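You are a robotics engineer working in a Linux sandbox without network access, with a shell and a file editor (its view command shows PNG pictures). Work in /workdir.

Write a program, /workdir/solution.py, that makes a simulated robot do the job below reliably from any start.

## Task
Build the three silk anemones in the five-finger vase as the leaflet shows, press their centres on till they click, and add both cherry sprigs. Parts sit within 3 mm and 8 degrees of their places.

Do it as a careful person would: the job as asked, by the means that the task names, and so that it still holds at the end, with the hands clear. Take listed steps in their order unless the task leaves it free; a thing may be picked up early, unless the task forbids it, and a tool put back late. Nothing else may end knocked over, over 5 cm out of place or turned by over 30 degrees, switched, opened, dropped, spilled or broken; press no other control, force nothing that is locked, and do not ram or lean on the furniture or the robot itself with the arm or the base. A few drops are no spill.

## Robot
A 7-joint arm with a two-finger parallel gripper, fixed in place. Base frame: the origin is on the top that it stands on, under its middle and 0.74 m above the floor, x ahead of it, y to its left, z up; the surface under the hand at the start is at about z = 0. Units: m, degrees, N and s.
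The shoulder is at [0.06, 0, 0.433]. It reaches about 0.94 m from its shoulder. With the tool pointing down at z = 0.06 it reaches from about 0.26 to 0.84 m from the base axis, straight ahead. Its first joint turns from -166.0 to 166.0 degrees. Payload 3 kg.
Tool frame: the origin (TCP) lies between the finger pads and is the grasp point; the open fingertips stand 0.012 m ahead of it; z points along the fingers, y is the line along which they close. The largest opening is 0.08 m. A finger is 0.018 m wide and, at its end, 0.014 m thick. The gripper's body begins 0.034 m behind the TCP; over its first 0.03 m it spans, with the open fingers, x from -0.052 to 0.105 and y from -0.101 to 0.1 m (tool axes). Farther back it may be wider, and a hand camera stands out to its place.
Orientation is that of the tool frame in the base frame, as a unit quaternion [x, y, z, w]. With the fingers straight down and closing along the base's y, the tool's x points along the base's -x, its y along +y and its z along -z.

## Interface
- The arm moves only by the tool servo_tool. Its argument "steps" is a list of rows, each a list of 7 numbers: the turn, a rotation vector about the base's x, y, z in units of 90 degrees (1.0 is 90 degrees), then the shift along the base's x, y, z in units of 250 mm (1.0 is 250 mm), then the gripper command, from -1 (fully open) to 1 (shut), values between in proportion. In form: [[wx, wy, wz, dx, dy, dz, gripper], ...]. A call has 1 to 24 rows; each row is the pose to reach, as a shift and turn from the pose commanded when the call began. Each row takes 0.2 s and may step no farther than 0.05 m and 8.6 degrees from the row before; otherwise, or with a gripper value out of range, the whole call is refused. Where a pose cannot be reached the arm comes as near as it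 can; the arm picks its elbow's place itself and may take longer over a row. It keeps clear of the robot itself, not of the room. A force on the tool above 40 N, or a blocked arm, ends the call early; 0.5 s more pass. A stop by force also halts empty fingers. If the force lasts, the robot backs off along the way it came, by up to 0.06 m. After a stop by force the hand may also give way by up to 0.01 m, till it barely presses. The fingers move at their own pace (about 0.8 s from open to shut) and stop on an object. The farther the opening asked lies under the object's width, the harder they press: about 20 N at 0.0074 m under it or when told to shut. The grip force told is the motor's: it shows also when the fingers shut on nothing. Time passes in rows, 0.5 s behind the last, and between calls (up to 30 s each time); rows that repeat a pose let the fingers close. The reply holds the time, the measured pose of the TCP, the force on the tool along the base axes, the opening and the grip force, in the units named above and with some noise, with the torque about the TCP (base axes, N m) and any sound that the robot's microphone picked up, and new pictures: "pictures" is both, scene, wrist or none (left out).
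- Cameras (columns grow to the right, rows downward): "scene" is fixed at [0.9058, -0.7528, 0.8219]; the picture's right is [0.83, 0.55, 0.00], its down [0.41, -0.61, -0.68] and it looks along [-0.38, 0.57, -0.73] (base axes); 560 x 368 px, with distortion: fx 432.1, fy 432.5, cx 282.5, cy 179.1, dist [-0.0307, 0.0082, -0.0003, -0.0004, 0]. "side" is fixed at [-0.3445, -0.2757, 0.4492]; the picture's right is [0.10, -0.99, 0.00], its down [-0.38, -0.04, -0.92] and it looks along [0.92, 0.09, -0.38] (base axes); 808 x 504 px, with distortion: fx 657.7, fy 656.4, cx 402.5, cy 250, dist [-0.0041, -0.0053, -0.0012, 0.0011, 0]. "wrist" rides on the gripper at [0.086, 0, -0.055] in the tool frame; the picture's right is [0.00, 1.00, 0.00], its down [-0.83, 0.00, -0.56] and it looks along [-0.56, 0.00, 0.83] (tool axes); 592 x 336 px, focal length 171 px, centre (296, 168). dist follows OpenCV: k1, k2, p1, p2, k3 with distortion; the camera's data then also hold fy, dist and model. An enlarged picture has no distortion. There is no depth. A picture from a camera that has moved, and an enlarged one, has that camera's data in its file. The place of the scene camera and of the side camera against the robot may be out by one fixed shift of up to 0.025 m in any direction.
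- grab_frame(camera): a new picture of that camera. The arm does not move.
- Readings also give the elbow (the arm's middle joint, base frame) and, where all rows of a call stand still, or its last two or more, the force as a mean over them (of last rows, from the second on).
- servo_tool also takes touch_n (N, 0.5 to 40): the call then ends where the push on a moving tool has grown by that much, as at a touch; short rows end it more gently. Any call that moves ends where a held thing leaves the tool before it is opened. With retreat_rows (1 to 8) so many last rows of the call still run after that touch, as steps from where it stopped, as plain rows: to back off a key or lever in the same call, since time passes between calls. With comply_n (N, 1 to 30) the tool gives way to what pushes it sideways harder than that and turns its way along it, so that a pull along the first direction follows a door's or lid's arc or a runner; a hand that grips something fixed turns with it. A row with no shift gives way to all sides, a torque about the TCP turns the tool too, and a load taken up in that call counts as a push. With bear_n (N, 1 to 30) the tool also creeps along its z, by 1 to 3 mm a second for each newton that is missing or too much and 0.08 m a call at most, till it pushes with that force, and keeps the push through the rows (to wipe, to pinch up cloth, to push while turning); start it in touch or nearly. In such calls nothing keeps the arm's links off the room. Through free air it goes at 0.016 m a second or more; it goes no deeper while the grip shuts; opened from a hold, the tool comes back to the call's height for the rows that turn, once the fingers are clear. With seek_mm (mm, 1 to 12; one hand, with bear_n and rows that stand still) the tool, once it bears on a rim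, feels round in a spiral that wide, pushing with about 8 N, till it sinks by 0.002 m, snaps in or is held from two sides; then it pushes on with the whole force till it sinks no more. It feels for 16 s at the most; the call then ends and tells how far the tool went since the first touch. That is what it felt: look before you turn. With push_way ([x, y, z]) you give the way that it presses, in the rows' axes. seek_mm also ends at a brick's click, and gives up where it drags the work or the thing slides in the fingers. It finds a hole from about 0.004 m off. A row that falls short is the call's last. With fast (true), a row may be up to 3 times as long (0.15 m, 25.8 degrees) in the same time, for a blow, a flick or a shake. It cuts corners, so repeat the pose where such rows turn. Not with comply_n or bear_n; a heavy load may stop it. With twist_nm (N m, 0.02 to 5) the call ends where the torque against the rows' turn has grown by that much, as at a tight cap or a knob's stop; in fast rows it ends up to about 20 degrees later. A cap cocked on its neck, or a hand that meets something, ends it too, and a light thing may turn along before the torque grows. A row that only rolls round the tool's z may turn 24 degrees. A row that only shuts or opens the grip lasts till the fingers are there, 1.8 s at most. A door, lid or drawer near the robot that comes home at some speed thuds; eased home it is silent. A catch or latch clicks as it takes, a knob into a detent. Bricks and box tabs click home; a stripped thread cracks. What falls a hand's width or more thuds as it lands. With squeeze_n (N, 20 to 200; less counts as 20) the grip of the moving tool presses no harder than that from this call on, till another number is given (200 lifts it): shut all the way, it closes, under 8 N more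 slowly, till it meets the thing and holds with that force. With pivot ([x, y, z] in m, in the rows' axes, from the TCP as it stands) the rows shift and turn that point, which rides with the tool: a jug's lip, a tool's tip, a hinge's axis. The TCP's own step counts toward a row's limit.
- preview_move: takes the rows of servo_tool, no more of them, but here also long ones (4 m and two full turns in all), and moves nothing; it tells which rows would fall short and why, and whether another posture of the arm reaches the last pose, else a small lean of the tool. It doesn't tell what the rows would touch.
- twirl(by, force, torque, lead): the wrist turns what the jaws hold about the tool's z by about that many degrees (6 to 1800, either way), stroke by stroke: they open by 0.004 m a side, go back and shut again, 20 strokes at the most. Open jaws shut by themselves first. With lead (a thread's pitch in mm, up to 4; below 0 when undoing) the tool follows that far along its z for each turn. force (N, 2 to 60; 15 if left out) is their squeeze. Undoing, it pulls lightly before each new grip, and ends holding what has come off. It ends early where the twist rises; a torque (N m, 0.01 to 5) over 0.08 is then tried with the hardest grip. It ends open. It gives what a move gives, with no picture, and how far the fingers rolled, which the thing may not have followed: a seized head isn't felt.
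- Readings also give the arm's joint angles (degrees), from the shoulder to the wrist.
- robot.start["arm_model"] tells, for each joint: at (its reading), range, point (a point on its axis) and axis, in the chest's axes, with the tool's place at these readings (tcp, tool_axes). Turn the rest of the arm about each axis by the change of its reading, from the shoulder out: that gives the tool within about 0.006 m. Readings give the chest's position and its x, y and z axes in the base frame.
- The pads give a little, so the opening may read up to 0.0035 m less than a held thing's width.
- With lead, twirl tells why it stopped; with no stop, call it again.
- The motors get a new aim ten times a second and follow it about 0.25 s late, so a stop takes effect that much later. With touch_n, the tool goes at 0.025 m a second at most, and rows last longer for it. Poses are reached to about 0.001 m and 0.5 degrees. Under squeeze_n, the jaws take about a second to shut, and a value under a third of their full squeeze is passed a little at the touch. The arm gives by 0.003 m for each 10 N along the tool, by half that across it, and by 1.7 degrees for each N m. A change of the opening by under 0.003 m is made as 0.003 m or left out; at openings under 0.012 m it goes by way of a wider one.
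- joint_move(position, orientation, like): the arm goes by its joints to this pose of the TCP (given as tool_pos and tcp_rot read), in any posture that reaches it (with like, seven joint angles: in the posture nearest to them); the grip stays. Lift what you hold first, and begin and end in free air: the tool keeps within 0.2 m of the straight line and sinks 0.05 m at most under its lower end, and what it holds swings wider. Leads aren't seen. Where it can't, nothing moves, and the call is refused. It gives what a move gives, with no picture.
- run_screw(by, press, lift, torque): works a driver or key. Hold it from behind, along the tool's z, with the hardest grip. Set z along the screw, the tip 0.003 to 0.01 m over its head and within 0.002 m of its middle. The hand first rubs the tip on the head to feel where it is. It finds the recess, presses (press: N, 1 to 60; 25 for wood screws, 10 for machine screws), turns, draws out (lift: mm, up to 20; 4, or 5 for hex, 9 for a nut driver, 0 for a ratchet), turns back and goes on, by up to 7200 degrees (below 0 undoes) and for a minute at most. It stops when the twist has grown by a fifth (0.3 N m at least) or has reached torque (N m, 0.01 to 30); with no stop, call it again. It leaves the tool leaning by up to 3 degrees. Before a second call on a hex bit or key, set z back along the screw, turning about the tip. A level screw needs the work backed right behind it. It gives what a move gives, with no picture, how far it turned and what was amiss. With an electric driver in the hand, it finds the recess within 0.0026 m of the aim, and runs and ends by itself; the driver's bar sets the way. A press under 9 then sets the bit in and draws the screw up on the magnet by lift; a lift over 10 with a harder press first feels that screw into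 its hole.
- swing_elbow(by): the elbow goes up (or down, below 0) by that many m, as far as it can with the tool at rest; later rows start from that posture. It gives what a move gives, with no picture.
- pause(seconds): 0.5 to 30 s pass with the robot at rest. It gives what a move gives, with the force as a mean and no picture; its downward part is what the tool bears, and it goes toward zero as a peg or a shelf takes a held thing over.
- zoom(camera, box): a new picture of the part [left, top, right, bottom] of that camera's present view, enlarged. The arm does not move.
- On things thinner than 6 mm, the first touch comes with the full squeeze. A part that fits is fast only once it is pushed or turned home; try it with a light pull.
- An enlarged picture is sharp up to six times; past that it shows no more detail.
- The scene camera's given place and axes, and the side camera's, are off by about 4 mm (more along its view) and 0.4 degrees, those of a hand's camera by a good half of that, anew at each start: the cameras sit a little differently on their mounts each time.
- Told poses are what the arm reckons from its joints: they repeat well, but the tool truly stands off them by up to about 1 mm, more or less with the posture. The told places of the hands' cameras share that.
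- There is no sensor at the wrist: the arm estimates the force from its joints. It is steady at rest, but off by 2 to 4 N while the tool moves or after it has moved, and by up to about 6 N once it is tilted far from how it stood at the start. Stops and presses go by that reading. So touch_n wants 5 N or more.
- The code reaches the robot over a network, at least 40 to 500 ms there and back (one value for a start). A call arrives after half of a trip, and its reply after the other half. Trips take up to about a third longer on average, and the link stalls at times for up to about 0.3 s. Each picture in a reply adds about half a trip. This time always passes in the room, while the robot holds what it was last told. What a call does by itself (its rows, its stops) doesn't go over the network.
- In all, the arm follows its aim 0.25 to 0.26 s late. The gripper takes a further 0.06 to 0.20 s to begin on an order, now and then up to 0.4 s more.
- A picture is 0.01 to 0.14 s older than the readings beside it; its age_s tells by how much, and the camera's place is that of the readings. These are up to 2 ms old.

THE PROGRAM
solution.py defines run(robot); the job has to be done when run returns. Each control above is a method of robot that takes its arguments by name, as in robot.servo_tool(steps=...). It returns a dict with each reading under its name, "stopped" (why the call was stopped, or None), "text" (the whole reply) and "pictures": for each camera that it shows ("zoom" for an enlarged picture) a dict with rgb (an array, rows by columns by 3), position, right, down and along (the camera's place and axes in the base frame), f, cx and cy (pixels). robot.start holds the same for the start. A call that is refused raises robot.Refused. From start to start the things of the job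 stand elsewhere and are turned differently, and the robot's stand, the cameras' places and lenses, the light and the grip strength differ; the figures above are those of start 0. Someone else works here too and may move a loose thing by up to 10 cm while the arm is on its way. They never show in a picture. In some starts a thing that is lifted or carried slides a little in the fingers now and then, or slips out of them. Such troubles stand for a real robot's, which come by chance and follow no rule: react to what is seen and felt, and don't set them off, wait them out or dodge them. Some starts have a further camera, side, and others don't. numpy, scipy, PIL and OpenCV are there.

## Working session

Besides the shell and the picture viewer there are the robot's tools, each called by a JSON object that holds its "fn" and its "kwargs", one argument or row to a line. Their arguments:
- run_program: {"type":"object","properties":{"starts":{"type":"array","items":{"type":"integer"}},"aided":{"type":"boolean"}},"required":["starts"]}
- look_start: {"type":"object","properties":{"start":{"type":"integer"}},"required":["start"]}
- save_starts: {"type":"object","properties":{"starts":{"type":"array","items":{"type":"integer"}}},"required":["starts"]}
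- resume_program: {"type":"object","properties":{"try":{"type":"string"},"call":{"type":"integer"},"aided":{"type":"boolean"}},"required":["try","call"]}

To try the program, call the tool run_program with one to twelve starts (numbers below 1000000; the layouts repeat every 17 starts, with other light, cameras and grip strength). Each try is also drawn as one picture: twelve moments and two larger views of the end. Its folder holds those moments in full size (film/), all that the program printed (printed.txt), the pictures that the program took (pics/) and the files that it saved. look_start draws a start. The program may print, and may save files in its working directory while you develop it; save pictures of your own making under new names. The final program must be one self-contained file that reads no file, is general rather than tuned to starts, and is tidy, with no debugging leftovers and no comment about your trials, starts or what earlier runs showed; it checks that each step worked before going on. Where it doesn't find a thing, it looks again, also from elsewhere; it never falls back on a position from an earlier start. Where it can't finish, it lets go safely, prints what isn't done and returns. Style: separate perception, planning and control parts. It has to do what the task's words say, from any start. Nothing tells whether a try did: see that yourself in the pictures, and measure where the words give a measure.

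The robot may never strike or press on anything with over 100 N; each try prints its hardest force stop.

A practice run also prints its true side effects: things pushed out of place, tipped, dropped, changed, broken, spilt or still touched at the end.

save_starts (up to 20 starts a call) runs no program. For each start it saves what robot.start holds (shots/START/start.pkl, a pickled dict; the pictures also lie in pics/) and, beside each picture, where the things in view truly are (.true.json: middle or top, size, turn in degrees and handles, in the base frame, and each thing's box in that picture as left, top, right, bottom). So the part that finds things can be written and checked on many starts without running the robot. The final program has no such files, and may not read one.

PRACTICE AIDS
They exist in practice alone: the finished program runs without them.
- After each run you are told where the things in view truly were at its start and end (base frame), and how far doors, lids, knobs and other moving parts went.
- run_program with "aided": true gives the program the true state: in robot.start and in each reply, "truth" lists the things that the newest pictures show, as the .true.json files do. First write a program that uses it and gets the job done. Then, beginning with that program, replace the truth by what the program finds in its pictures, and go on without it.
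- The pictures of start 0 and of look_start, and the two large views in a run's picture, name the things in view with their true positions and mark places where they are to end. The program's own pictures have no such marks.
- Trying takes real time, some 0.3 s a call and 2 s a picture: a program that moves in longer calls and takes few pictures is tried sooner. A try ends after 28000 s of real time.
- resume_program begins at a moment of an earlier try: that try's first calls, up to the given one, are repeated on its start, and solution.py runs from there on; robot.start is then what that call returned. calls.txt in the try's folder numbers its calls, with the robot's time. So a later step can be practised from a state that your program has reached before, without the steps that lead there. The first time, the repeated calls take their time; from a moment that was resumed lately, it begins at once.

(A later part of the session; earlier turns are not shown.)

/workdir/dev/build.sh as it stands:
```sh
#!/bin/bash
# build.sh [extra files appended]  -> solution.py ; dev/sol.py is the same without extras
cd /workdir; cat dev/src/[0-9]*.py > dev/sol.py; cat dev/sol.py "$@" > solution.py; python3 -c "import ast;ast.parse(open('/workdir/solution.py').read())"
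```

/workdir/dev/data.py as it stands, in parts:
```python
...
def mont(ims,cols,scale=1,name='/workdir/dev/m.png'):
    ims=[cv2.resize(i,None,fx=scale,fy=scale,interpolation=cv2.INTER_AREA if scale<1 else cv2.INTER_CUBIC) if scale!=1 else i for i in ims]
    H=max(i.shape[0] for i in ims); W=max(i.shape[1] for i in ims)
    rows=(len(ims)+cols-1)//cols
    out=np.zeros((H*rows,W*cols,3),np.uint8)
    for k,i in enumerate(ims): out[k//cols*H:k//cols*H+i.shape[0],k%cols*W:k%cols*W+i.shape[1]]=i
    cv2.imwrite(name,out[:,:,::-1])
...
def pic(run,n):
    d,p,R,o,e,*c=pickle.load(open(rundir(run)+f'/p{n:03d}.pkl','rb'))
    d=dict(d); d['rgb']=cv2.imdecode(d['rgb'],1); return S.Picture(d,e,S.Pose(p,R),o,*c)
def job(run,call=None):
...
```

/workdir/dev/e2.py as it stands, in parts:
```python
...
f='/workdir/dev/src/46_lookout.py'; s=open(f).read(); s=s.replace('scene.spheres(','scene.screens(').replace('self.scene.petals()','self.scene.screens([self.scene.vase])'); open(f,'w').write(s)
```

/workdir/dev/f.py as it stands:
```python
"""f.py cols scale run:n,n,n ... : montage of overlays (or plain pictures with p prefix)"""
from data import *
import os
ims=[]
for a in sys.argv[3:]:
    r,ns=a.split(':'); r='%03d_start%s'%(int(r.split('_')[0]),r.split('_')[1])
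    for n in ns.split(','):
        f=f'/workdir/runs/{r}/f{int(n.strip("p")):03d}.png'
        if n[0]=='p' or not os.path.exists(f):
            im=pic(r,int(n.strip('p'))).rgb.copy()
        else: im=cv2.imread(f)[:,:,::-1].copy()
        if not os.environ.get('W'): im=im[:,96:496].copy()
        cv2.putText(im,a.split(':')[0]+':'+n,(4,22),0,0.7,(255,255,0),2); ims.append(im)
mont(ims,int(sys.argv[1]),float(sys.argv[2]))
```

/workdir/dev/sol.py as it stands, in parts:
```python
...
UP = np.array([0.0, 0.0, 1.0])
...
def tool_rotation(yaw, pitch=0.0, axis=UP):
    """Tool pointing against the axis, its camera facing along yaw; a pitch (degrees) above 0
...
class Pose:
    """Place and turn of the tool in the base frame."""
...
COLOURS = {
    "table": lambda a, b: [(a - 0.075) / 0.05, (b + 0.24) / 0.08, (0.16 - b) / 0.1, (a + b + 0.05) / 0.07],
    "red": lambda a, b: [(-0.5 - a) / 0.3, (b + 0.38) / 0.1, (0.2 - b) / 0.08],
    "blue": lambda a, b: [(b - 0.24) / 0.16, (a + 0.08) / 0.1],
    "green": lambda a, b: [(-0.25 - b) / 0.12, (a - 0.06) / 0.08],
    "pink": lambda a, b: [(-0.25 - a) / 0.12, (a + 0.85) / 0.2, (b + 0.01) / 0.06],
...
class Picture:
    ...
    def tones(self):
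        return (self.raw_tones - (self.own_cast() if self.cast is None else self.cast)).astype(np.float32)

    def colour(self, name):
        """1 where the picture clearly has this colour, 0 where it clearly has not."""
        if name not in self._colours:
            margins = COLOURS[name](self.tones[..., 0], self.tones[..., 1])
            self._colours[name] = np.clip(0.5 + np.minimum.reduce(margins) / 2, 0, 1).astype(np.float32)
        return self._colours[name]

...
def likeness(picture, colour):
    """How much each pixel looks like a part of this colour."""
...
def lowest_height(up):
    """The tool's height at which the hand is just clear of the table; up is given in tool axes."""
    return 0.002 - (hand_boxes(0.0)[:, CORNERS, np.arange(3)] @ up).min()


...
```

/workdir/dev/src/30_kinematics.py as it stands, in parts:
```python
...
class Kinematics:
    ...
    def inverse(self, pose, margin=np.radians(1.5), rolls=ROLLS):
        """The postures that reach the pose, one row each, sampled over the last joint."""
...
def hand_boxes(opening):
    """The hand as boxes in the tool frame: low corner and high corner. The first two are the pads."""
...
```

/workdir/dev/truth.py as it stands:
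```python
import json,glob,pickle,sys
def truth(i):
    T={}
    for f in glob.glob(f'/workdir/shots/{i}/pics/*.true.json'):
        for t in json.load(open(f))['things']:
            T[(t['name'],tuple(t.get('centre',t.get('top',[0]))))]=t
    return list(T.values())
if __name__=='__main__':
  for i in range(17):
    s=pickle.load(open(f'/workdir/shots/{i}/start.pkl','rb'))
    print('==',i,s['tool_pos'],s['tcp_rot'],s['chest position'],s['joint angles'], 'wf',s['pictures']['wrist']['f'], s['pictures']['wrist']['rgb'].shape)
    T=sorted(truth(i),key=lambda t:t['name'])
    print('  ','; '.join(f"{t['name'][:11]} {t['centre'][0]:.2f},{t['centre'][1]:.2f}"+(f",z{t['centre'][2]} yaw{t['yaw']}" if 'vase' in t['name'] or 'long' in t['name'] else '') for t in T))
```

```bash
cd /workdir/runs; for d in 047* 053* 054* 055*; do awk -v d=$d '/examine/{e=$0; pics=""} /fit_fallen/{if(pics==""){match($0,/\[[0-9, ]+\] sup/); pics=substr($0,RSTART,RLENGTH-4)}} /FALLEN/{print d, pics, e, $0}' $d/log.txt; done | sed 's/array//g; s/  */ /g' | cut -c1-170; cat ../dev/exp_drop.py
```

```text
047_start85 [112, 113] [382] examine [ 584.5 -320.61 0. ] [386] FALLEN centre (([ 585.29, -320.15, 10.15]), ([0., 0., 1.])) 0.57
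047_start86 [72, 73] [241] examine [194.44 4.47 0. ] [245] FALLEN large ring (([196.44, 6.46, 9. ]), ([0., 0., 1.])) 0.77
047_start86 [78, 79] [258] examine [194.15 4.17 0. ] [262] FALLEN large ring (([196.74, 6.47, 9. ]), ([0., 0., 1.])) 0.77
047_start86 [84, 85] [295] examine [ 495.79 -340.54 0. ] [302] FALLEN large ring (([ 496.22, -341.99, 9. ]), ([0., 0., 1.])) 0.88
047_start88 [95, 96] [325] examine [ 589.07 -148.43 0. ] [329] FALLEN small ring (([ 588.48, -150.22, 8. ]), ([0., 0., 1.])) 0.96
047_start89 [87, 88] [308] examine [813.41 -11.93 0. ] [312] FALLEN small ring (([812.1 , -11.03, 8. ]), ([-0., -0., -1.])) 0.96
047_start89 [93, 94] [330] examine [799.62 -24.94 0. ] [334] FALLEN small ring (([801.92, -25.06, 8. ]), ([-0., -0., -1.])) 0.9
047_start89 [99, 100] [358] examine [701.48 -34.77 0. ] [362] FALLEN small ring (([701.46, -37.1 , 8. ]), ([0., 0., 1.])) 0.97
047_start89 [121, 122] [430] examine [602.8 142.99 0. ] [435] FALLEN small ring None 0.3
047_start89 [123, 124] [435] examine [356.39 88.93 0. ] [445] FALLEN small ring None 0.3
047_start89 [125, 126] [445] examine [327.69 -13.02 0. ] [452] FALLEN small ring None 0.3
047_start89 [133, 134] [468] examine [340.34 95.67 0. ] [472] FALLEN small ring (([342.18, 94.84, 8. ]), ([0., 0., 1.])) 0.94
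047_start90 [16, 17] [48] examine [480.61 272.93 0. ] [52] FALLEN large ring (([482.62, 270.5 , 9. ]), ([0., 0., 1.])) 0.92
047_start93 [16, 17] [49] examine [540.16 57.17 0. ] [53] FALLEN calyx (([540.38, 56.51, 5. ]), ([0., 0., 1.])) 0.94
047_start94 [102, 103] [363] examine [ 601.35 -210.52 0. ] [370] FALLEN small ring None 0.3
047_start94 [104, 105] [370] examine [ 271.97 -321.22 0. ] [376] FALLEN small ring None 0.3
047_start94 [106, 107] [376] examine [ 366.08 -291.37 0. ] [381] FALLEN small ring None 0.3
047_start94 [114, 115] [395] examine [ 264.17 -201.08 0. ] [400] FALLEN small ring None 0.3
047_start94 [116, 117] [400] examine [ 95.58 -139.99 0. ] [407] FALLEN small ring None 0.3
047_start94 [118, 119] [407] examine [ 264.58 -327.23 0. ] [416] FALLEN small ring None 0.3
047_start94 [126, 127] [430] examine [ 204.73 -184.24 0. ] [442] FALLEN small ring None 0.3
047_start94 [128, 129] [442] examine [ 111.3 -140.21 0. ] [451] FALLEN small ring None 0.3
047_start94 [136, 137] [466] examine [ 149.17 -164.09 0. ] [474] FALLEN small ring None 0.3
047_start94 [138, 139] [474] examine [ 263.88 -328.52 0. ] [480] FALLEN small ring None 0.3
047_start94 [140, 141] [480] examine [ 436.11 -200.81 0. ] [492] FALLEN small ring None 0.3
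047_start94 [148, 149] [505] examine [ 399.94 -117.19 0. ] [511] FALLEN small ring (([ 401.02, -118.12, 8. ]), ([0., 0., 1.])) 0.86
047_start94 [203, 204] [643] examine [ 440.23 -349.55 0. ] [651] FALLEN small ring (([ 441.21, -346.86, 8. ]), ([0., 0., 1.])) 0.76
047_start94 [221, 222] [697] examine [ 268.77 -340.72 0. ] [704] FALLEN small ring None 0.3
047_start94 [223, 224] [704] examine [507.41 -63.75 0. ] [712] FALLEN small ring (([506.33, -65.88, 8. ]), ([0., 0., 1.])) 0.83
047_start96 [59, 60] [185] examine [ 57.06 -220.65 0. ] [189] FALLEN calyx (([ 56.75, -221.36, 5. ]), ([0., 0., 1.])) 0.93
053_start101 [65, 66] [235] examine [634.79 277.47 0. ] [240] FALLEN large ring (([633.68, 278.76, 9. ]), ([0., 0., 1.])) 0.94
053_start101 [86, 87] [322] examine [363.31 367.3 0. ] [326] FALLEN small ring (([362.53, 366.56, 8. ]), ([0., 0., 1.])) 0.97
053_start102 [80, 81] [265] examine [ 866.22 -364.52 0. ] [270] FALLEN small ring (([ 864.74, -363.87, 8. ]), ([0., 0., 1.])) 0.98
053_start103 [72, 73] [253] examine [193.06 3.45 0. ] [266] FALLEN large ring (([195.96, 6.37, 9. ]), ([0., 0., 1.])) 0.73
053_start103 [78, 79] [280] examine [193.26 3.84 0. ] [287] FALLEN large ring (([196.09, 6.2 , 9. ]), ([0., 0., 1.])) 0.74
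053_start103 [84, 85] [308] examine [726.87 -94.62 0. ] [313] FALLEN large ring None 0.3
053_start103 [92, 93] [329] examine [ 493.87 -189.22 0. ] [335] FALLEN large ring None 0.3
053_start103 [94, 95] [335] examine [ 754.86 -145.93 0. ] [340] FALLEN large ring None 0.3
053_start103 [96, 97] [340] examine [742.43 -95.15 0. ] [348] FALLEN large ring None 0.3
053_start103 [104, 105] [361] examine [ 504.67 -203.34 0. ] [366] FALLEN large ring None 0.3
053_start103 [112, 113] [380] examine [ 508.01 -203.37 0. ] [385] FALLEN large ring None 0.3
053_start103 [114, 115] [385] examine [ 772.06 -141.23 0. ] [393] FALLEN large ring None 0.3
053_start103 [122, 123] [410] examine [ 496.98 -192.51 0. ] [416] FALLEN large ring None 0.3
053_start103 [129, 130] [451] examine [ 500.07 -347.86 0. ] [458] FALLEN small ring (([ 500.12, -348.8 , 8. ]), ([0., 0., 1.])) 0.97
053_start105 [88, 89] [314] examine [ 590.46 -175.88 0. ] [320] FALLEN small ring (([ 590.23, -178.73, 8. ]), ([0., 0., 1.])) 0.97
053_start105 [101, 102] [370] examine [ 314.07 -221.53 0. ] [374] FALLEN small ring (([ 315.41, -222.57, 8. ]), ([0., 0., 1.])) 0.78
053_start107 [16, 17] [48] examine [480.67 272.69 0. ] [52] FALLEN large ring (([482.79, 270.72, 9. ]), ([0., 0., 1.])) 0.96
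053_start108 [103, 104] [350] examine [ 481.52 -148.74 0. ] [357] FALLEN small ring (([ 481.95, -151.31, 8. ]), ([0., 0., 1.])) 0.96
053_start97 [26, 27] [73] examine [ 508.01 -120.07 0. ] [79] FALLEN calyx None 0.3
053_start97 [83, 84] [248] examine [ 505.64 -118.82 0. ] [254] FALLEN calyx (([ 509.12, -120.26, 5. ]), ([0., 0., 1.])) 0.88
053_start98 [16, 17] [44] examine [ 397.16 -171.77 0. ] [49] FALLEN centre None 0.3
053_start98 [18, 19] [49] examine [ 502.79 -169.91 0. ] [53] FALLEN centre (([ 501.18, -172.79, 10.15]), ([0., 0., 1.])) 0.58
053_start98 [102, 103] [369] examine [ 853.63 -163.4 0. ] [373] FALLEN small ring (([ 854.16, -164.24, 8. ]), ([0., 0., 1.])) 0.8
053_start98 [128, 129] [476] examine [ 210.73 -362.8 0. ] [480] FALLEN centre (([ 209.11, -364.03, 10.15]), ([0., 0., 1.])) 0.54
053_start99 [138, 139] [526] examine [ 588.49 -261.52 0. ] [531] FALLEN sprig (([ 551.61, -262.41, 5.7 ]), ([ 1. , 0.02, -0.04])) 0.79
053_start99 [145, 146] [555] examine [ 609.49 -258.36 0. ] [560] FALLEN sprig (([ 572.28, -259.77, 6.38]), ([ 1. , 0.03, -0.02])) 0.81
053_start99 [152, 153] [584] examine [ 612.19 -257.93 0. ] [589] FALLEN sprig (([ 583.17, -238.18, 10.51]), ([ 0.8 , -0.6 , 0.02])) 0.76
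053_start99 [159, 160] [610] examine [ 607.69 -258.25 0. ] [615] FALLEN sprig (([ 571.03, -258.26, 4.82]), ([ 1. , 0.01, -0.04])) 0.75
053_start99 [166, 167] [639] examine [ 613.08 -255.3 0. ] [644] FALLEN sprig (([ 576.15, -255.88, 5.96]), ([ 1. , 0.01, -0.03])) 0.77
053_start99 [173, 174] [666] examine [ 611.59 -258.15 0. ] [671] FALLEN sprig (([ 574.44, -259.37, 6.55]), ([ 1. , 0.01, -0.02])) 0.84
053_start99 [180, 181] [693] examine [ 609.56 -257.95 0. ] [698] FALLEN sprig (([ 573.02, -260.26, 6.22]), ([ 1. , 0.04, -0.03])) 0.8
053_start99 [187, 188] [726] examine [ 609.56 -258.59 0. ] [731] FALLEN sprig (([ 640.49, -277.4 , 8.34]), ([-0.86, 0.51, 0.03])) 0.84
053_start99 [194, 195] [757] examine [ 605.3 -259.39 0. ] [762] FALLEN sprig (([ 641.36, -259.49, 6.74]), ([-1. , 0.01, -0.02])) 0.69
053_start99 [201, 202] [791] examine [ 607.78 -261.39 0. ] [796] FALLEN sprig (([ 641.2 , -248.79, 7.37]), ([-0.94, -0.35, -0.02])) 0.68
053_start99 [208, 209] [819] examine [ 607.94 -259.75 0. ] [823] FALLEN sprig (([ 644.03, -258.79, 7.23]), ([-1., -0., -0.])) 0.79
053_start99 [215, 216] [847] examine [ 608.05 -261.05 0. ] [852] FALLEN sprig (([ 642. , -248.53, 7.62]), ([-0.93, -0.36, 0. ])) 0.68
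054_start106 [5, 6] [45] examine [353.76 177.06 0. ] [49] FALLEN calyx (([354.16, 176.66, 5. ]), ([0., 0., 1.])) 0.95
054_start106 [11, 12] [67] examine [384.1 228.75 0. ] [71] FALLEN calyx (([384.04, 228.74, 5. ]), ([0., 0., 1.])) 0.93
054_start106 [17, 18] [94] examine [317.84 214.5 0. ] [98] FALLEN calyx (([315.35, 215.73, 5. ]), ([-0., -0., -1.])) 0.73
054_start106 [23, 24] [121] examine [705.26 64.19 0. ] [125] FALLEN calyx (([706.59, 64.88, 5. ]), ([-0., -0., -1.])) 0.63
054_start106 [29, 30] [145] examine [625.37 9.63 0. ] [149] FALLEN calyx (([625.51, 10.25, 5. ]), ([0., 0., 1.])) 0.94
054_start106 [35, 36] [167] examine [653.65 19.96 0. ] [171] FALLEN calyx (([653.14, 20.28, 5. ]), ([0., 0., 1.])) 0.94
054_start106 [40, 41] [178] examine [ 747.65 -172.26 0. ] [182] FALLEN large ring (([ 746.26, -169.56, 9. ]), ([0., 0., 1.])) 0.85
054_start106 [46, 47] [205] examine [625.54 -70.94 0. ] [209] FALLEN large ring (([624.32, -70.42, 9. ]), ([0., 0., 1.])) 0.95
054_start106 [52, 53] [231] examine [379.64 143.86 0. ] [235] FALLEN large ring (([382.17, 142.66, 9. ]), ([0., 0., 1.])) 0.96
054_start106 [58, 59] [257] examine [626.28 -70.55 0. ] [261] FALLEN large ring (([624.22, -70.9 , 9. ]), ([0., 0., 1.])) 0.94
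054_start106 [64, 65] [278] examine [354.45 123.24 0. ] [283] FALLEN large ring (([353.26, 123.85, 9. ]), ([-0., -0., -1.])) 0.83
054_start106 [70, 71] [310] examine [645.46 -76.21 0. ] [314] FALLEN large ring (([644.82, -79.66, 9. ]), ([0., 0., 1.])) 0.93
054_start106 [76, 77] [332] examine [388.56 122.37 0. ] [337] FALLEN small ring (([390.02, 121.1 , 8. ]), ([0., 0., 1.])) 0.98
054_start106 [82, 83] [358] examine [504.45 260.04 0. ] [362] FALLEN small ring (([503.64, 258.83, 8. ]), ([0., 0., 1.])) 0.97
054_start106 [88, 89] [383] examine [362.51 182.58 0. ] [387] FALLEN small ring (([361.14, 181.16, 8. ]), ([0., 0., 1.])) 0.98
054_start106 [94, 95] [412] examine [655.2 109.6 0. ] [416] FALLEN small ring (([653.67, 109.08, 8. ]), ([0., 0., 1.])) 0.96
054_start106 [100, 101] [433] examine [418.93 111.54 0. ] [438] FALLEN small ring (([417.16, 110.81, 8. ]), ([0., 0., 1.])) 0.98
054_start106 [106, 107] [464] examine [655.09 108.76 0. ] [468] FALLEN small ring (([653.95, 108.28, 8. ]), ([0., 0., 1.])) 0.96
054_start106 [112, 113] [492] examine [367.77 39.18 0. ] [496] FALLEN centre None 0.3
054_start106 [114, 115] [496] examine [483.35 156.61 0. ] [502] FALLEN centre (([479.13, 156.18, 8.65]), ([-0.7 , 0.71, -0.05])) 0.6
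054_start106 [120, 121] [522] examine [ 443.54 -100.62 0. ] [527] FALLEN centre (([ 443.37, -100.99, 10.15]), ([0., 0., 1.])) 0.54
054_start106 [126, 127] [546] examine [364.85 40.6 0. ] [550] FALLEN centre None 0.3
054_start106 [128, 129] [550] examine [632.85 -58.74 0. ] [555] FALLEN centre None 0.3
054_start106 [130, 131] [555] examine [129.8 104.91 0. ] [562] FALLEN centre None 0.3
054_start106 [138, 139] [577] examine [499.01 166.99 0. ] [581] FALLEN centre None 0.3
054_start106 [140, 141] [581] examine [-27.62 235.48 0. ] [592] FALLEN centre None 0.3
054_start106 [142, 143] [592] examine [113.89 8.68 0. ] [609] FALLEN centre None 0.3
054_start106 [150, 151] [628] examine [ 996.26 -268.89 0. ] [633] FALLEN centre None 0.3
054_start106 [152, 153] [633] examine [313.27 -13.02 0. ] [641] FALLEN centre None 0.3
054_start106 [158, 159] [662] examine [285.07 -14.4 0. ] [669] FALLEN centre None 0.3
054_start106 [160, 161] [669] examine [552.42 179.79 0. ] [679] FALLEN centre None 0.3
054_start106 [162, 163] [679] examine [ 443.07 -100.34 0. ] [684] FALLEN centre (([ 442.3 , -100.46, 10.15]), ([0., 0., 1.])) 0.42
054_start106 [166, 167] [688] examine [199.41 13.04 0. ] [695] FALLEN centre None 0.3
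054_start106 [168, 169] [695] examine [342.45 46.52 0. ] [702] FALLEN centre None 0.3
054_start106 [170, 171] [702] examine [129.95 105.29 0. ] [709] FALLEN centre (([131.27, 105.66, 8.48]), ([0.83, 0.56, 0.01])) 0.79
054_start106 [176, 177] [732] examine [396.69 90.11 0. ] [738] FALLEN centre (([396.88, 90.09, 10.15]), ([0., 0., 1.])) 0.66
054_start106 [182, 183] [761] examine [ 444.45 -102.25 0. ] [765] FALLEN centre (([ 444.15, -101.98, 10.15]), ([0., 0., 1.])) 0.52
054_start106 [188, 189] [787] examine [582.19 15.27 0. ] [791] FALLEN calyx (([581.22, 17.5 , 5. ]), ([-0., -0., -1.])) 0.61
054_start106 [194, 195] [813] examine [748.46 1.68 0. ] [817] FALLEN calyx (([748. , 1.73, 5. ]), ([0., 0., 1.])) 0.92
054_start106 [200, 201] [836] examine [233.59 209.24 0. ] [841] FALLEN calyx (([232.71, 208.29, 5. ]), ([0., 0., 1.])) 0.95
054_start106 [206, 207] [861] examine [743.32 20.15 0. ] [865] FALLEN calyx (([742.81, 19.79, 5. ]), ([0., 0., 1.])) 0.95
054_start106 [212, 213] [884] examine [386.44 78.5 0. ] [889] FALLEN calyx (([386.2 , 78.68, 5. ]), ([-0., -0., -1.])) 0.67
054_start106 [218, 219] [913] examine [752.8 -14.24 0. ] [917] FALLEN calyx (([752.39, -14.35, 5. ]), ([0., 0., 1.])) 0.94
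054_start106 [224, 225] [935] examine [358.71 186.35 0. ] [939] FALLEN large ring (([356.84, 185.53, 9. ]), ([0., 0., 1.])) 0.95
054_start106 [230, 231] [962] examine [655.84 -72.24 0. ] [966] FALLEN large ring (([654.25, -71.85, 9. ]), ([0., 0., 1.])) 0.93
054_start106 [236, 237] [983] examine [661.84 14.74 0. ] [987] FALLEN large ring (([660.56, 13.52, 9. ]), ([0., 0., 1.])) 0.93
054_start106 [242, 243] [1007] examine [654.93 -72.04 0. ] [1011] FALLEN large ring (([653.67, -71.77, 9. ]), ([0., 0., 1.])) 0.93
054_start106 [248, 249] [1031] examine [628.47 17.31 0. ] [1035] FALLEN large ring (([625.98, 16.23, 9. ]), ([0., 0., 1.])) 0.93
054_start106 [254, 255] [1058] examine [652.78 -66.56 0. ] [1062] FALLEN large ring (([653.47, -70.25, 9. ]), ([0., 0., 1.])) 0.94
054_start106 [260, 261] [1083] examine [384.84 174.94 0. ] [1087] FALLEN small ring (([383.23, 174.08, 8. ]), ([0., 0., 1.])) 0.98
054_start106 [266, 267] [1109] examine [656.11 79.72 0. ] [1113] FALLEN small ring (([654.59, 79.37, 8. ]), ([0., 0., 1.])) 0.95
054_start106 [272, 273] [1134] examine [397.78 131.53 0. ] [1139] FALLEN small ring (([397.52, 130.25, 8. ]), ([0., 0., 1.])) 0.97
054_start106 [278, 279] [1164] examine [653.57 80.36 0. ] [1168] FALLEN small ring (([652.97, 79.49, 8. ]), ([0., 0., 1.])) 0.96
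054_start106 [284, 285] [1185] examine [403.1 148.25 0. ] [1189] FALLEN small ring (([402.98, 147.18, 8. ]), ([0., 0., 1.])) 0.98
054_start106 [290, 291] [1214] examine [653.68 80.1 0. ] [1218] FALLEN small ring (([653.3 , 78.88, 8. ]), ([0., 0., 1.])) 0.94
054_start106 [296, 297] [1239] examine [109.91 7.43 0. ] [1252] FALLEN centre None 0.3
054_start106 [298, 299] [1252] examine [360.05 45.83 0. ] [1258] FALLEN centre (([359.6 , 52.05, 8.49]), ([-0.65, 0.76, 0. ])) 0.55
054_start106 [304, 305] [1280] examine [378.04 130.66 0. ] [1285] FALLEN calyx (([378.3 , 130.63, 5. ]), ([0., 0., 1.])) 0.94
054_start106 [310, 311] [1306] examine [444.92 -98.09 0. ] [1310] FALLEN calyx (([444.87, -98.6 , 5. ]), ([0., 0., 1.])) 0.97
054_start106 [316, 317] [1331] examine [293.49 149.44 0. ] [1336] FALLEN calyx (([294.24, 149.07, 5. ]), ([0., 0., 1.])) 0.94
054_start106 [322, 323] [1357] examine [366.58 134.45 0. ] [1362] FALLEN calyx (([366.38, 134.15, 5. ]), ([0., 0., 1.])) 0.95
054_start106 [328, 329] [1382] examine [398.42 186.97 0. ] [1386] FALLEN calyx (([398.24, 186.93, 5. ]), ([0., 0., 1.])) 0.91
054_start106 [334, 335] [1404] examine [354.38 229.21 0. ] [1408] FALLEN calyx (([354.21, 229.62, 5. ]), ([0., 0., 1.])) 0.93
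054_start106 [340, 341] [1429] examine [615.6 -44.04 0. ] [1433] FALLEN large ring (([614.12, -43.42, 9. ]), ([0., 0., 1.])) 0.94
054_start106 [346, 347] [1456] examine [656.02 -41.12 0. ] [1460] FALLEN large ring (([654.61, -40.76, 9. ]), ([0., 0., 1.])) 0.94
054_start106 [352, 353] [1477] examine [671.34 -45.65 0. ] [1481] FALLEN large ring (([669.82, -46.1 , 9. ]), ([0., 0., 1.])) 0.95
054_start106 [358, 359] [1504] examine [654.72 -41.32 0. ] [1508] FALLEN large ring (([653.44, -41.17, 9. ]), ([0., 0., 1.])) 0.95
054_start106 [364, 365] [1528] examine [346.47 122.99 0. ] [1533] FALLEN large ring (([346.76, 121.6 , 9. ]), ([0., 0., 1.])) 0.96
054_start106 [370, 371] [1553] examine [429.79 210.56 0. ] [1557] FALLEN large ring (([432.11, 209.9 , 9. ]), ([0., 0., 1.])) 0.96
054_start106 [376, 377] [1575] examine [646.72 -26.36 0. ] [1579] FALLEN small ring (([645.5 , -26.39, 8. ]), ([0., 0., 1.])) 0.97
054_start106 [382, 383] [1599] examine [684.97 -11.15 0. ] [1603] FALLEN small ring (([684.05, -10.89, 8. ]), ([0., 0., 1.])) 0.97
054_start106 [388, 389] [1623] examine [644.34 42.59 0. ] [1627] FALLEN small ring (([642.65, 41.58, 8. ]), ([0., 0., 1.])) 0.96
054_start106 [394, 395] [1650] examine [683.37 20.57 0. ] [1654] FALLEN small ring (([683.12, 18.75, 8. ]), ([0., 0., 1.])) 0.96
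054_start106 [400, 401] [1671] examine [680.48 14.99 0. ] [1675] FALLEN small ring (([678.54, 14.02, 8. ]), ([0., 0., 1.])) 0.96
054_start106 [406, 407] [1698] examine [685.03 -11.35 0. ] [1702] FALLEN small ring (([683.83, -11.47, 8. ]), ([0., 0., 1.])) 0.97

def _exp(robot):
    j = Job(_Shim(robot)); j.prepare(); arm, mover, sc = j.arm, j.mover, j.scene; rnd = np.random.default_rng(5)
    cases = [(k, h, v) for _ in range(3) for k in (CALYX, LARGE_RING, SMALL_RING, CENTRE) for h in (0.04, 0.11, 0.2) for v in (0.08, 0.33)]
    for kind, h, v in cases:
      try:
        parts = [p for p in sc.loose if p.kind is kind]; j.failed_grasps = []
        parts.sort(key=lambda p: -sc.table.room(p.middle))
        opt = next(((p, g, pl) for p in parts for g in grasps_of(p) for pl in [j.plan_grasp(p, g)] if pl), None)
        if not opt: _log('DROP none', kind.name); continue
        part, g, pl = opt; j.pick(part, g.held, pl)
        space = mover.space(); best = None
        for _ in range(300):
            place = sc.table.place([rnd.uniform(-0.3, 0.3), rnd.uniform(-0.13, 0.13), 0]); d = sc.table.along * rnd.choice([-1, 1])
            R = tool_rotation(YAWS, rnd.uniform(-45, 20)); P = place + UP * (h + 0.025)
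            free = (np.linalg.norm(space.spheres[:, :3] - place - d * 0.05, axis=1) - space.spheres[:, 3]).min()
            if free < 0.05 or not 0.4 < np.linalg.norm(place[:2]) < 0.68: continue
            L = v * 0.4
            poses = [Pose(np.tile(P + d * s, (36, 1)), R) for s in (-L, 0, L)]
            gaps = np.min([space.hand_gap(p, 0.08, mover.load) for p in poses], 0)
            best = mover.planner._best(space, poses[0], poses[2], np.where(gaps > 0.01, 0.0, np.inf), 0.08, arm.q)
            if best: break
        if not best: j.restock(kind, part.colour, j.set_down()); continue
        t0, p0 = robot.pause(seconds=0.5)['clock'], arm.pose.p; _N['call'] += 1
        mover.travel(best); tilt = angle_between(mover.held.in_base(arm.pose).axis, UP)
        rows = [[0, 0, 0, *(d * v * 0.2 * i / 0.25), 1 if i < 3 else -1] for i in range(1, 5)]
        arm.asked = 0.08; mover.part = mover.held = None
        arm._servo(rows, best.work, fast=True); arm.aim = arm.pose; arm.grip(0.08)
        n = len(sc.loose); j.todo = list(STEPS); j.lookout.find(kind, part.colour, place)
        if len(sc.loose) and sc.loose[-1].kind is kind and len(sc.loose) > n:
            e = sc.loose[-1].middle - place
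            _log('DROP', kind.name, h, v, f"tilt {tilt:.0f} along {e @ d * 100:.0f} side {e @ np.cross(UP, d) * 100:.0f} dist {np.linalg.norm(e[:2]) * 100:.0f} az {sc.loose[-1].spot.axis[2]:.1f}")
        else: _log('DROP', kind.name, h, v, f"tilt {tilt:.0f} LOST", place)
      except Trouble as t:
        _log('DROP trouble', t)
        try: j.mend(t)
        except Trouble: pass
_runjob = _exp
```

```bash
cd /workdir/dev; python3 f.py 6 0.5 54_106:p112,p113,p114,p115,p126,p127,p128,p129,p130,p131,p138,p139,p158,p159,p160,p161,p166,p167,p168,p169 53_98:p16,p17 53_97:p26,p27
```

```text
(no output)
```

View /workdir/dev/m.png

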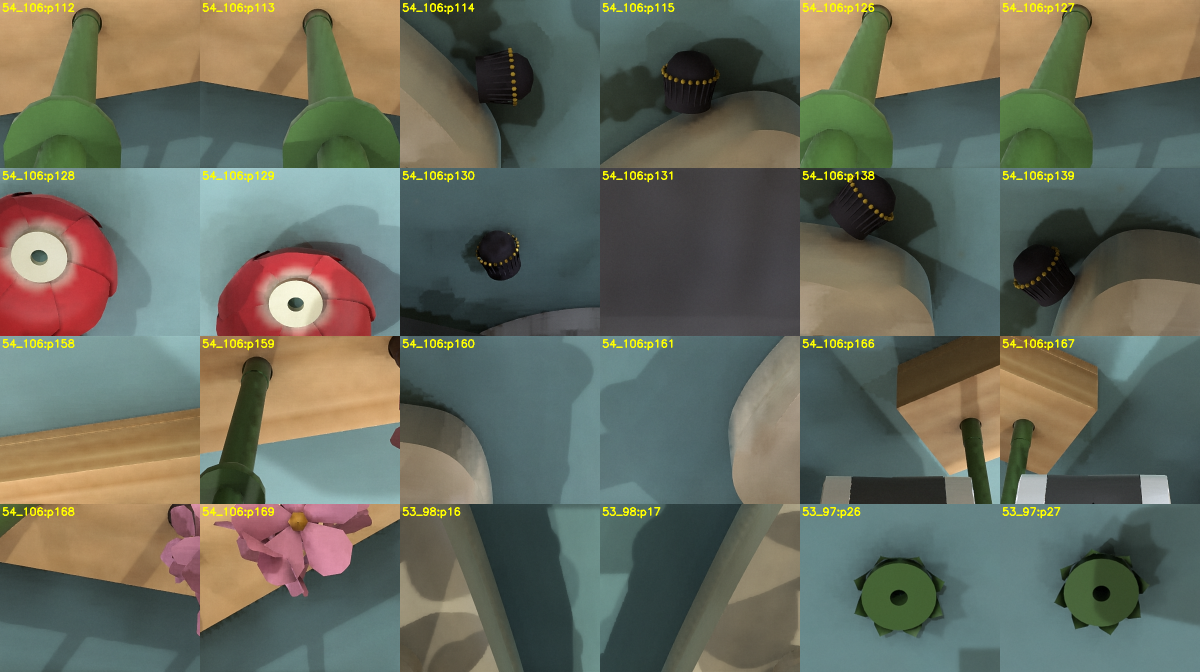

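```bash
cd /workdir/dev; ./build.sh dev/dbg.py; awk -v a=60 -v b=100 -F'[][]' '$2>=a && $2<=b' ../runs/053_start97/log.txt | cut -c1-170 | head -40; cat > t.py <<'E'
from data import *
np.set_printoptions(precision=2,suppress=True,linewidth=200)
S._log=print
j=job('053_start97',sorted(int(f[-8:-4]) for f in glob.glob('/workdir/runs/053_start97/state*'))[0])
print([ (str(p),p.spot.foot) for p in j.scene.loose])
for run,n,uv in (('054_start106',114,(300,160)),('054_start106',130,(296,175)),('054_start106',138,(230,40)),('054_start106',112,(296,200)),('054_start106',168,(296,230)),('053_start98',16,(350,100)),('054_start106',166,(296,130))):
    p=pic(run,n); t=p.tones[uv[1]-8:uv[1]+8,uv[0]-8:uv[0]+8].reshape(-1,3); print(n,np.median(t,0),t.std(0),p.rgb[uv[1],uv[0]],p.cast)
E
python3 t.py
```

```text
[67] find !! green calyx [ 0.51 -0.12  0.01]
[73] examine [ 508.01 -120.07    0.  ]
[79]   fit fit_part<fit_fallen [26, 27] sup 0.56 vis 1.00 [ 0.35  0.34 -1.56] [-1.88  0.25 -0.07] [0.21 0.91]
[79]   fit fit_part<fit_fallen [26, 27] sup 0.34 vis 1.00 [ 0.87 -0.29  0.74] [ 0.86 -1.05 -0.05] [0.49 0.19]
[79]   fit fit_part<fit_fallen [26, 27] sup 0.14 vis 0.78 [-1.81  1.7   0.49] [ 1.01 -1.61  8.49] [0.11 0.17]
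[79]   fit fit_part<fit_fallen [26, 27] sup 0.25 vis 0.84 [-3.56  1.32  6.31] [-0.52 -0.02  1.18] [0.29 0.21]
[79]   fit fit_part<fit_fallen [26, 27] sup 0.17 vis 0.80 [ 1.04 -5.37 -9.82] [ 0.85 -0.7   4.07] [0.21 0.14]
[79]   fit fit_part<fit_fallen [26, 27] sup 0.23 vis 0.87 [ 3.72 -4.79 -6.04] [-1.91 -1.63  2.46] [0.2  0.25]
[79]   fit fit_part<fit_fallen [26, 27] sup 0.21 vis 0.92 [ 5.03 -1.83 -6.02] [-5.55  3.81 -0.82] [0.22 0.21]
[79]   fit fit_part<fit_fallen [26, 27] sup 0.18 vis 0.83 [-3.78  2.38  8.53] [-0.01  2.58 10.56] [0.16 0.2 ]
[79]   fit fit_part<fit_fallen [26, 27] sup 0.20 vis 0.83 [-2.22  4.43  5.32] [-1.52  1.78  3.66] [0.19 0.21]
[79]   fit fit_part<fit_fallen [26, 27] sup 0.12 vis 0.77 [-1.79  3.93  4.13] [-4.54  1.59 -8.41] [0.12 0.12]
[79]   fit fit_part<fit_fallen [26, 27] sup 0.28 vis 0.88 [ 2.95 -1.7  -6.3 ] [-0.91  3.47  5.11] [0.31 0.25]
[79] FALLEN calyx None 0.3
[79] look_again !!
[93] look_again -> calyx [ 427. -216.]; centre [ 292. -335.]; centre [ 339. -337.]; red small ring [ 529. -365.]; calyx [ 232. -263.]; white large ring [ 604. -224.]; blu
[93] look_again !!
[('calyx', array([ 0.43, -0.22,  0.  ])), ('centre', array([ 0.29, -0.33,  0.  ])), ('centre', array([ 0.34, -0.34,  0.  ])), ('red small ring', array([ 0.53, -0.37,  0.  ])), ('calyx', array([ 0.23, -0.26,  0.  ])), ('white large ring', array([ 0.6 , -0.22,  0.  ])), ('blue large ring', array([ 0.7, -0.2,  0. ])), ('blue small ring', array([ 0.61, -0.3 ,  0.  ])), ('red large ring', array([ 0.76, -0.31,  0.  ])), ('white small ring', array([ 0.86, -0.17,  0.  ])), ('centre', array([-0.  , -0.22,  0.  ])), ('long stem', array([ 0.2 , -0.18,  0.01])), ('short stem', array([ 0.07, -0.16,  0.01])), ('short stem', array([ 0.11, -0.17,  0.01])), ('sprig', array([ 0.24, -0.18,  0.01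])), ('sprig', array([ 0.16, -0.17,  0.01]))]
114 [-0.12  0.01  3.45] [0.02 0.02 0.09] [29 27 27] [0.02 0.05 0.  ]
130 [-0.11  0.12  3.75] [0.02 0.02 0.09] [37 34 42] [0.02 0.05 0.  ]
138 [-0.12  0.03  3.58] [0.02 0.02 0.04] [34 31 33] [0.02 0.05 0.  ]
112 [ 0.16 -0.13  4.23] [0.19 0.14 0.42] [49 61 59] [0.02 0.05 0.  ]
168 [ 0.21 -0.05  4.54] [0.01 0.01 0.01] [69 90 89] [0.02 0.05 0.  ]
16 [ 0.28 -0.01  4.13] [0.01 0.01 0.01] [42 59 57] [0.03 0.01 0.  ]
166 [-0.26 -0.57  4.33] [0.08 0.11 0.03] [72 56 31] [0.02 0.05 0.  ]
```

```bash
cd /workdir/dev; cat > t.py <<'E'
from data import *
np.set_printoptions(precision=2,suppress=True,linewidth=200)
S.COLOURS['dark']=lambda a,b:[(0.03-a)/0.06,(a+0.35)/0.08,(b+0.2)/0.08,(0.3-b)/0.08]
ims=[]
for run,n in (('054_start106',110),('054_start106',124),('054_start106',133),('053_start98',14)):
    p=pic(run,n); old=S.likeness(p,'dark')
    light=p.tones[...,2]; darker=np.average(light,weights=p.colour('table')+1e-6)-light
    new=np.clip(darker/0.3,0,1)*p.colour('dark')
    ims+=[p.rgb]+[np.dstack([(x*255).astype(np.uint8)]*3) for x in (old,new)]
mont(ims,3,0.75)
E
python3 t.py
```

```text
(no output)
```

View /workdir/dev/m.png

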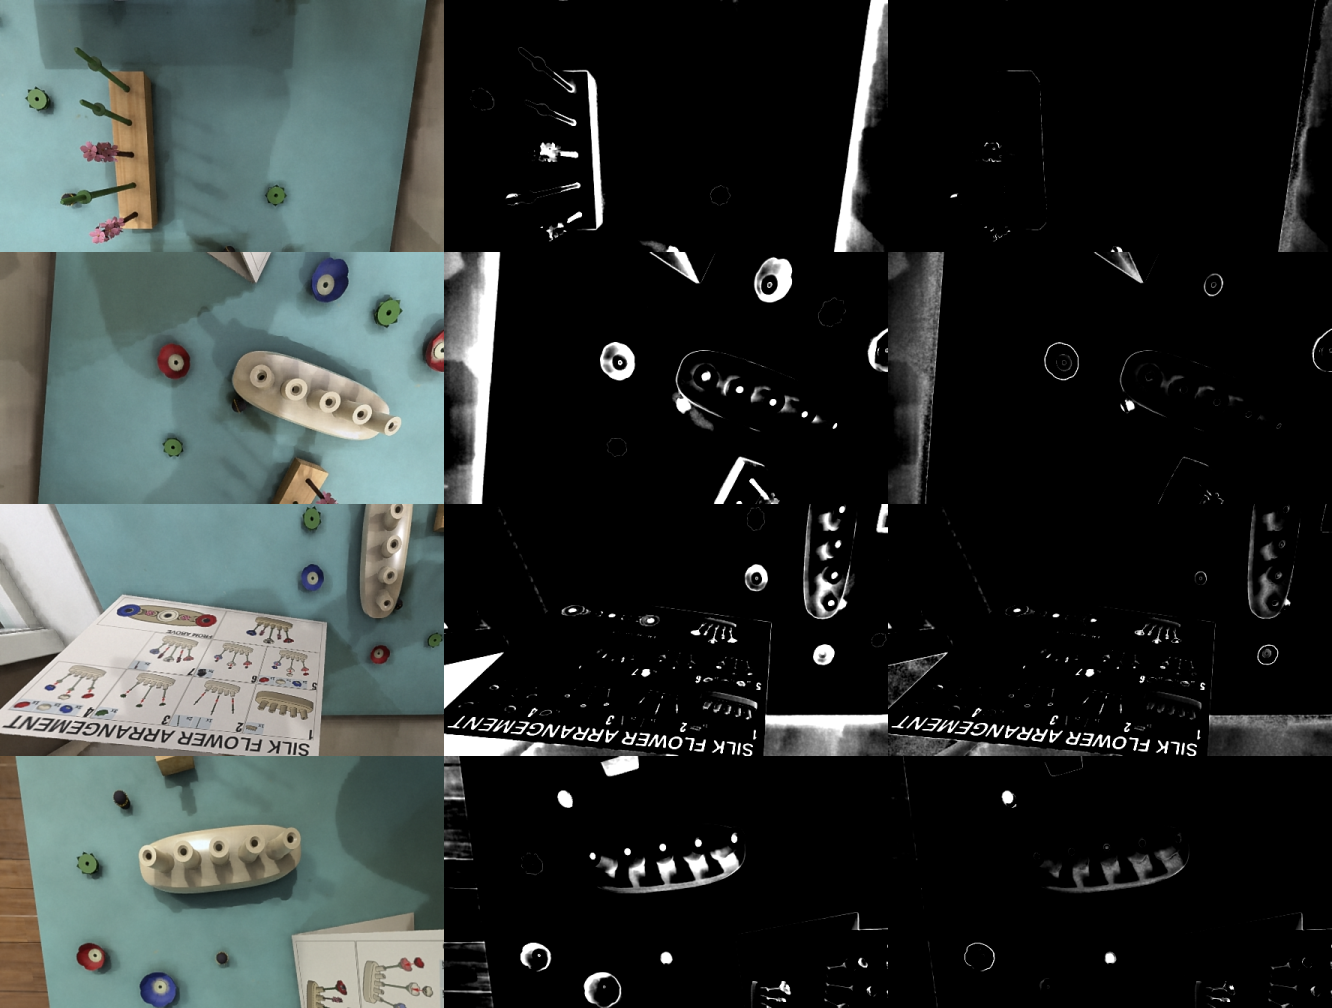

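```bash
cd /workdir/dev; tail -22 mc1.txt | cut -c1-160; tail -1 mc2.txt; cd ../runs; for d in 0[2-5]*; do [ -f $d/log.txt ] || continue; awk -v d=$d '/do_step/{s=$3" "$4" "$5" "$6; n++} /!! pick Missing/{if(!(n in seen)){print d, n, s, $1; seen[n]=1}}' $d/log.txt; done | awk '{print $1,$2,$4,$5}' | tr '\n' ';'
```

```text
040_start21 289 blue small ring for tube 5 [ 0.936 -0.02 ] vase [-0.096 -0.412] rack [ 0.613 -0.034] reach 0.98
034_start25 166 calyx for tube 3 [ 0.151 -0.102] vase [-0.306  0.053] rack [0.091 0.181] reach 0.45
023_start23 349 centre for tube 5 [ 0.13  -0.141] vase [0.154 0.239] rack [0.113 0.038] reach 0.46
040_start26 395 centre for tube 3 [ 0.192 -0.084] vase [ 0.269 -0.113] rack [0.011 0.076] reach 0.46
023_start30 316 white small ring for tube 3 [ 0.911 -0.142] vase [-0.029 -0.551] rack [ 0.79  -0.073] reach 0.96
{'direct': 127, 'edge': 9, 'NONE': 5}
{'direct': 133, 'NONE': 6, 'edge': 5, 'shift': 1}
022_start15 [245]  ;022_start3 [145]  ;023_start17 4 calyx None;023_start17 17 sprig None;023_start23 15 centre None;023_start31 15 centre None;030_start17 13 centre dark;030_start17 14 centre dark;030_start17 15 centre dark;030_start18 9 large ring;030_start18 12 centre dark;030_start20 13 centre dark;030_start20 14 centre dark;030_start20 15 centre dark;030_start21 13 centre dark;030_start21 14 centre dark;030_start21 15 centre dark;030_start25 4 calyx green;030_start25 13 centre dark;030_start25 14 centre dark;030_start25 15 centre dark;030_start28 13 centre dark;030_start28 14 centre dark;030_start28 15 centre dark;034_start21 4 calyx green;040_start20 12 small ring;040_start22 12 small ring;040_start33 10 small ring;046_start20 1 small ring;047_start85 14 centre dark;047_start86 9 large ring;047_start96 1 long stem;047_start96 5 calyx green;053_start102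 10 small ring;053_start103 9 large ring;053_start98 15 centre dark;054_start106 [174]  ;
```

```bash
cd /workdir/dev; cat > t.py <<'E'
from data import *
np.set_printoptions(precision=3,suppress=True,linewidth=200)
j=job('053_start103',236); kin=j.mover.kin; print(np.degrees(kin.limits))
for margin in (1.5,0.2):
  for pitch in (-35,-44,-48,-54,-60,-66,20,28):
    best=0
    for yaw in (0,np.pi):
        R=S.tool_rotation(yaw,pitch); up=S.UP@R; h=S.lowest_height(up)
        tip=S.hand_boxes(0.0)[0][S.CORNERS,np.arange(3)]@R.T
        for x in np.arange(0.96,0.8,-0.002):
            q=kin.inverse(S.Pose(np.array([x,0,h]),R),np.radians(margin))
            if len(q): break
        if len(q) and x>best: best=x; out=(yaw,round(x,3),round(h,4),'tip reach',(tip[:,0].max()+x).round(3),'low',(tip[:,2].min()+h).round(4),'at',(tip[tip[:,2].argmin(),0]+x).round(3),np.degrees(q[0]).round())
    print(margin,pitch,out)
E
python3 t.py; grep -h -A12 "pick Missing" ../runs/040_start20/log.txt | grep FALLEN | head -2
```

```text
[[-164.  164.]
 [ -99.   99.]
 [-164.  164.]
 [   6.  174.]
 [-164.  164.]
 [ -33.  179.]
 [-209.  119.]]
1.5 -35 (3.141592653589793, np.float64(0.904), np.float64(0.017), 'tip reach', np.float64(0.918), 'low', np.float64(0.002), 'at', np.float64(0.904), array([   5.,   96.,  -10.,   34.,   19.,   16., -188.]))
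1.5 -44 (3.141592653589793, np.float64(0.904), np.float64(0.0169), 'tip reach', np.float64(0.919), 'low', np.float64(0.002), 'at', np.float64(0.906), array([   2.,   97.,   -4.,   36.,   13.,    2., -188.]))
1.5 -48 (3.141592653589793, np.float64(0.9), np.float64(0.0167), 'tip reach', np.float64(0.915), 'low', np.float64(0.002), 'at', np.float64(0.903), array([   1.,   97.,   -0.,   39.,    9.,   -4., -188.]))
1.5 -54 (3.141592653589793, np.float64(0.892), np.float64(0.019), 'tip reach', np.float64(0.907), 'low', np.float64(0.0047), 'at', np.float64(0.896), array([  -0.,   97.,    3.,   42.,    5.,  -14., -188.]))
1.5 -60 (3.141592653589793, np.float64(0.882), np.float64(0.0259), 'tip reach', np.float64(0.897), 'low', np.float64(0.0121), 'at', np.float64(0.888), array([  -3.,   97.,    9.,   46.,    3.,  -23., -192.]))
1.5 -66 (3.141592653589793, np.float64(0.882), np.float64(0.0259), 'tip reach', np.float64(0.897), 'low', np.float64(0.0121), 'at', np.float64(0.888), array([  -3.,   97.,    9.,   46.,    3.,  -23., -192.]))
1.5 20 (0, np.float64(0.886), np.float64(0.0164), 'tip reach', np.float64(0.899), 'low', np.float64(0.002), 'at', np.float64(0.882), array([  8.,  96., -24.,  30.,  32.,  38.,  -8.]))
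1.5 28 (0, np.float64(0.898), np.float64(0.0168), 'tip reach', np.float64(0.912), 'low', np.float64(0.002), 'at', np.float64(0.896), array([  6.,  95., -16.,  32.,  25.,  26.,  -8.]))
0.2 -35 (3.141592653589793, np.float64(0.904), np.float64(0.017), 'tip reach', np.float64(0.918), 'low', np.float64(0.002), 'at', np.float64(0.904), array([   8.,   98.,  -18.,   32.,   32.,   18., -192.]))
0.2 -44 (3.141592653589793, np.float64(0.904), np.float64(0.0169), 'tip reach', np.float64(0.919), 'low', np.float64(0.002), 'at', np.float64(0.906), array([   4.,   98.,   -6.,   35.,   20.,    3., -192.]))
0.2 -48 (3.141592653589793, np.float64(0.902), np.float64(0.0167), 'tip reach', np.float64(0.917), 'low', np.float64(0.002), 'at', np.float64(0.905), array([   1.,   99.,   -1.,   36.,    5.,   -3., -184.]))
0.2 -54 (3.141592653589793, np.float64(0.894), np.float64(0.019), 'tip reach', np.float64(0.909), 'low', np.float64(0.0047), 'at', np.float64(0.898), array([  -0.,   99.,    4.,   40.,    8.,  -13., -192.]))
0.2 -60 (3.141592653589793, np.float64(0.884), np.float64(0.0259), 'tip reach', np.float64(0.899), 'low', np.float64(0.0121), 'at', np.float64(0.89), array([  -4.,   99.,   15.,   44.,    5.,  -23., -200.]))
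0.2 -66 (3.141592653589793, np.float64(0.872), np.float64(0.0325), 'tip reach', np.float64(0.887), 'low', np.float64(0.0194), 'at', np.float64(0.879), array([  -3.,   99.,    8.,   47.,   -1.,  -31., -188.]))
0.2 20 (0, np.float64(0.886), np.float64(0.0164), 'tip reach', np.float64(0.899), 'low', np.float64(0.002), 'at', np.float64(0.882), array([  8.,  96., -24.,  30.,  32.,  38.,  -8.]))
0.2 28 (0, np.float64(0.898), np.float64(0.0168), 'tip reach', np.float64(0.912), 'low', np.float64(0.002), 'at', np.float64(0.896), array([  6.,  95., -16.,  32.,  25.,  26.,  -8.]))
```

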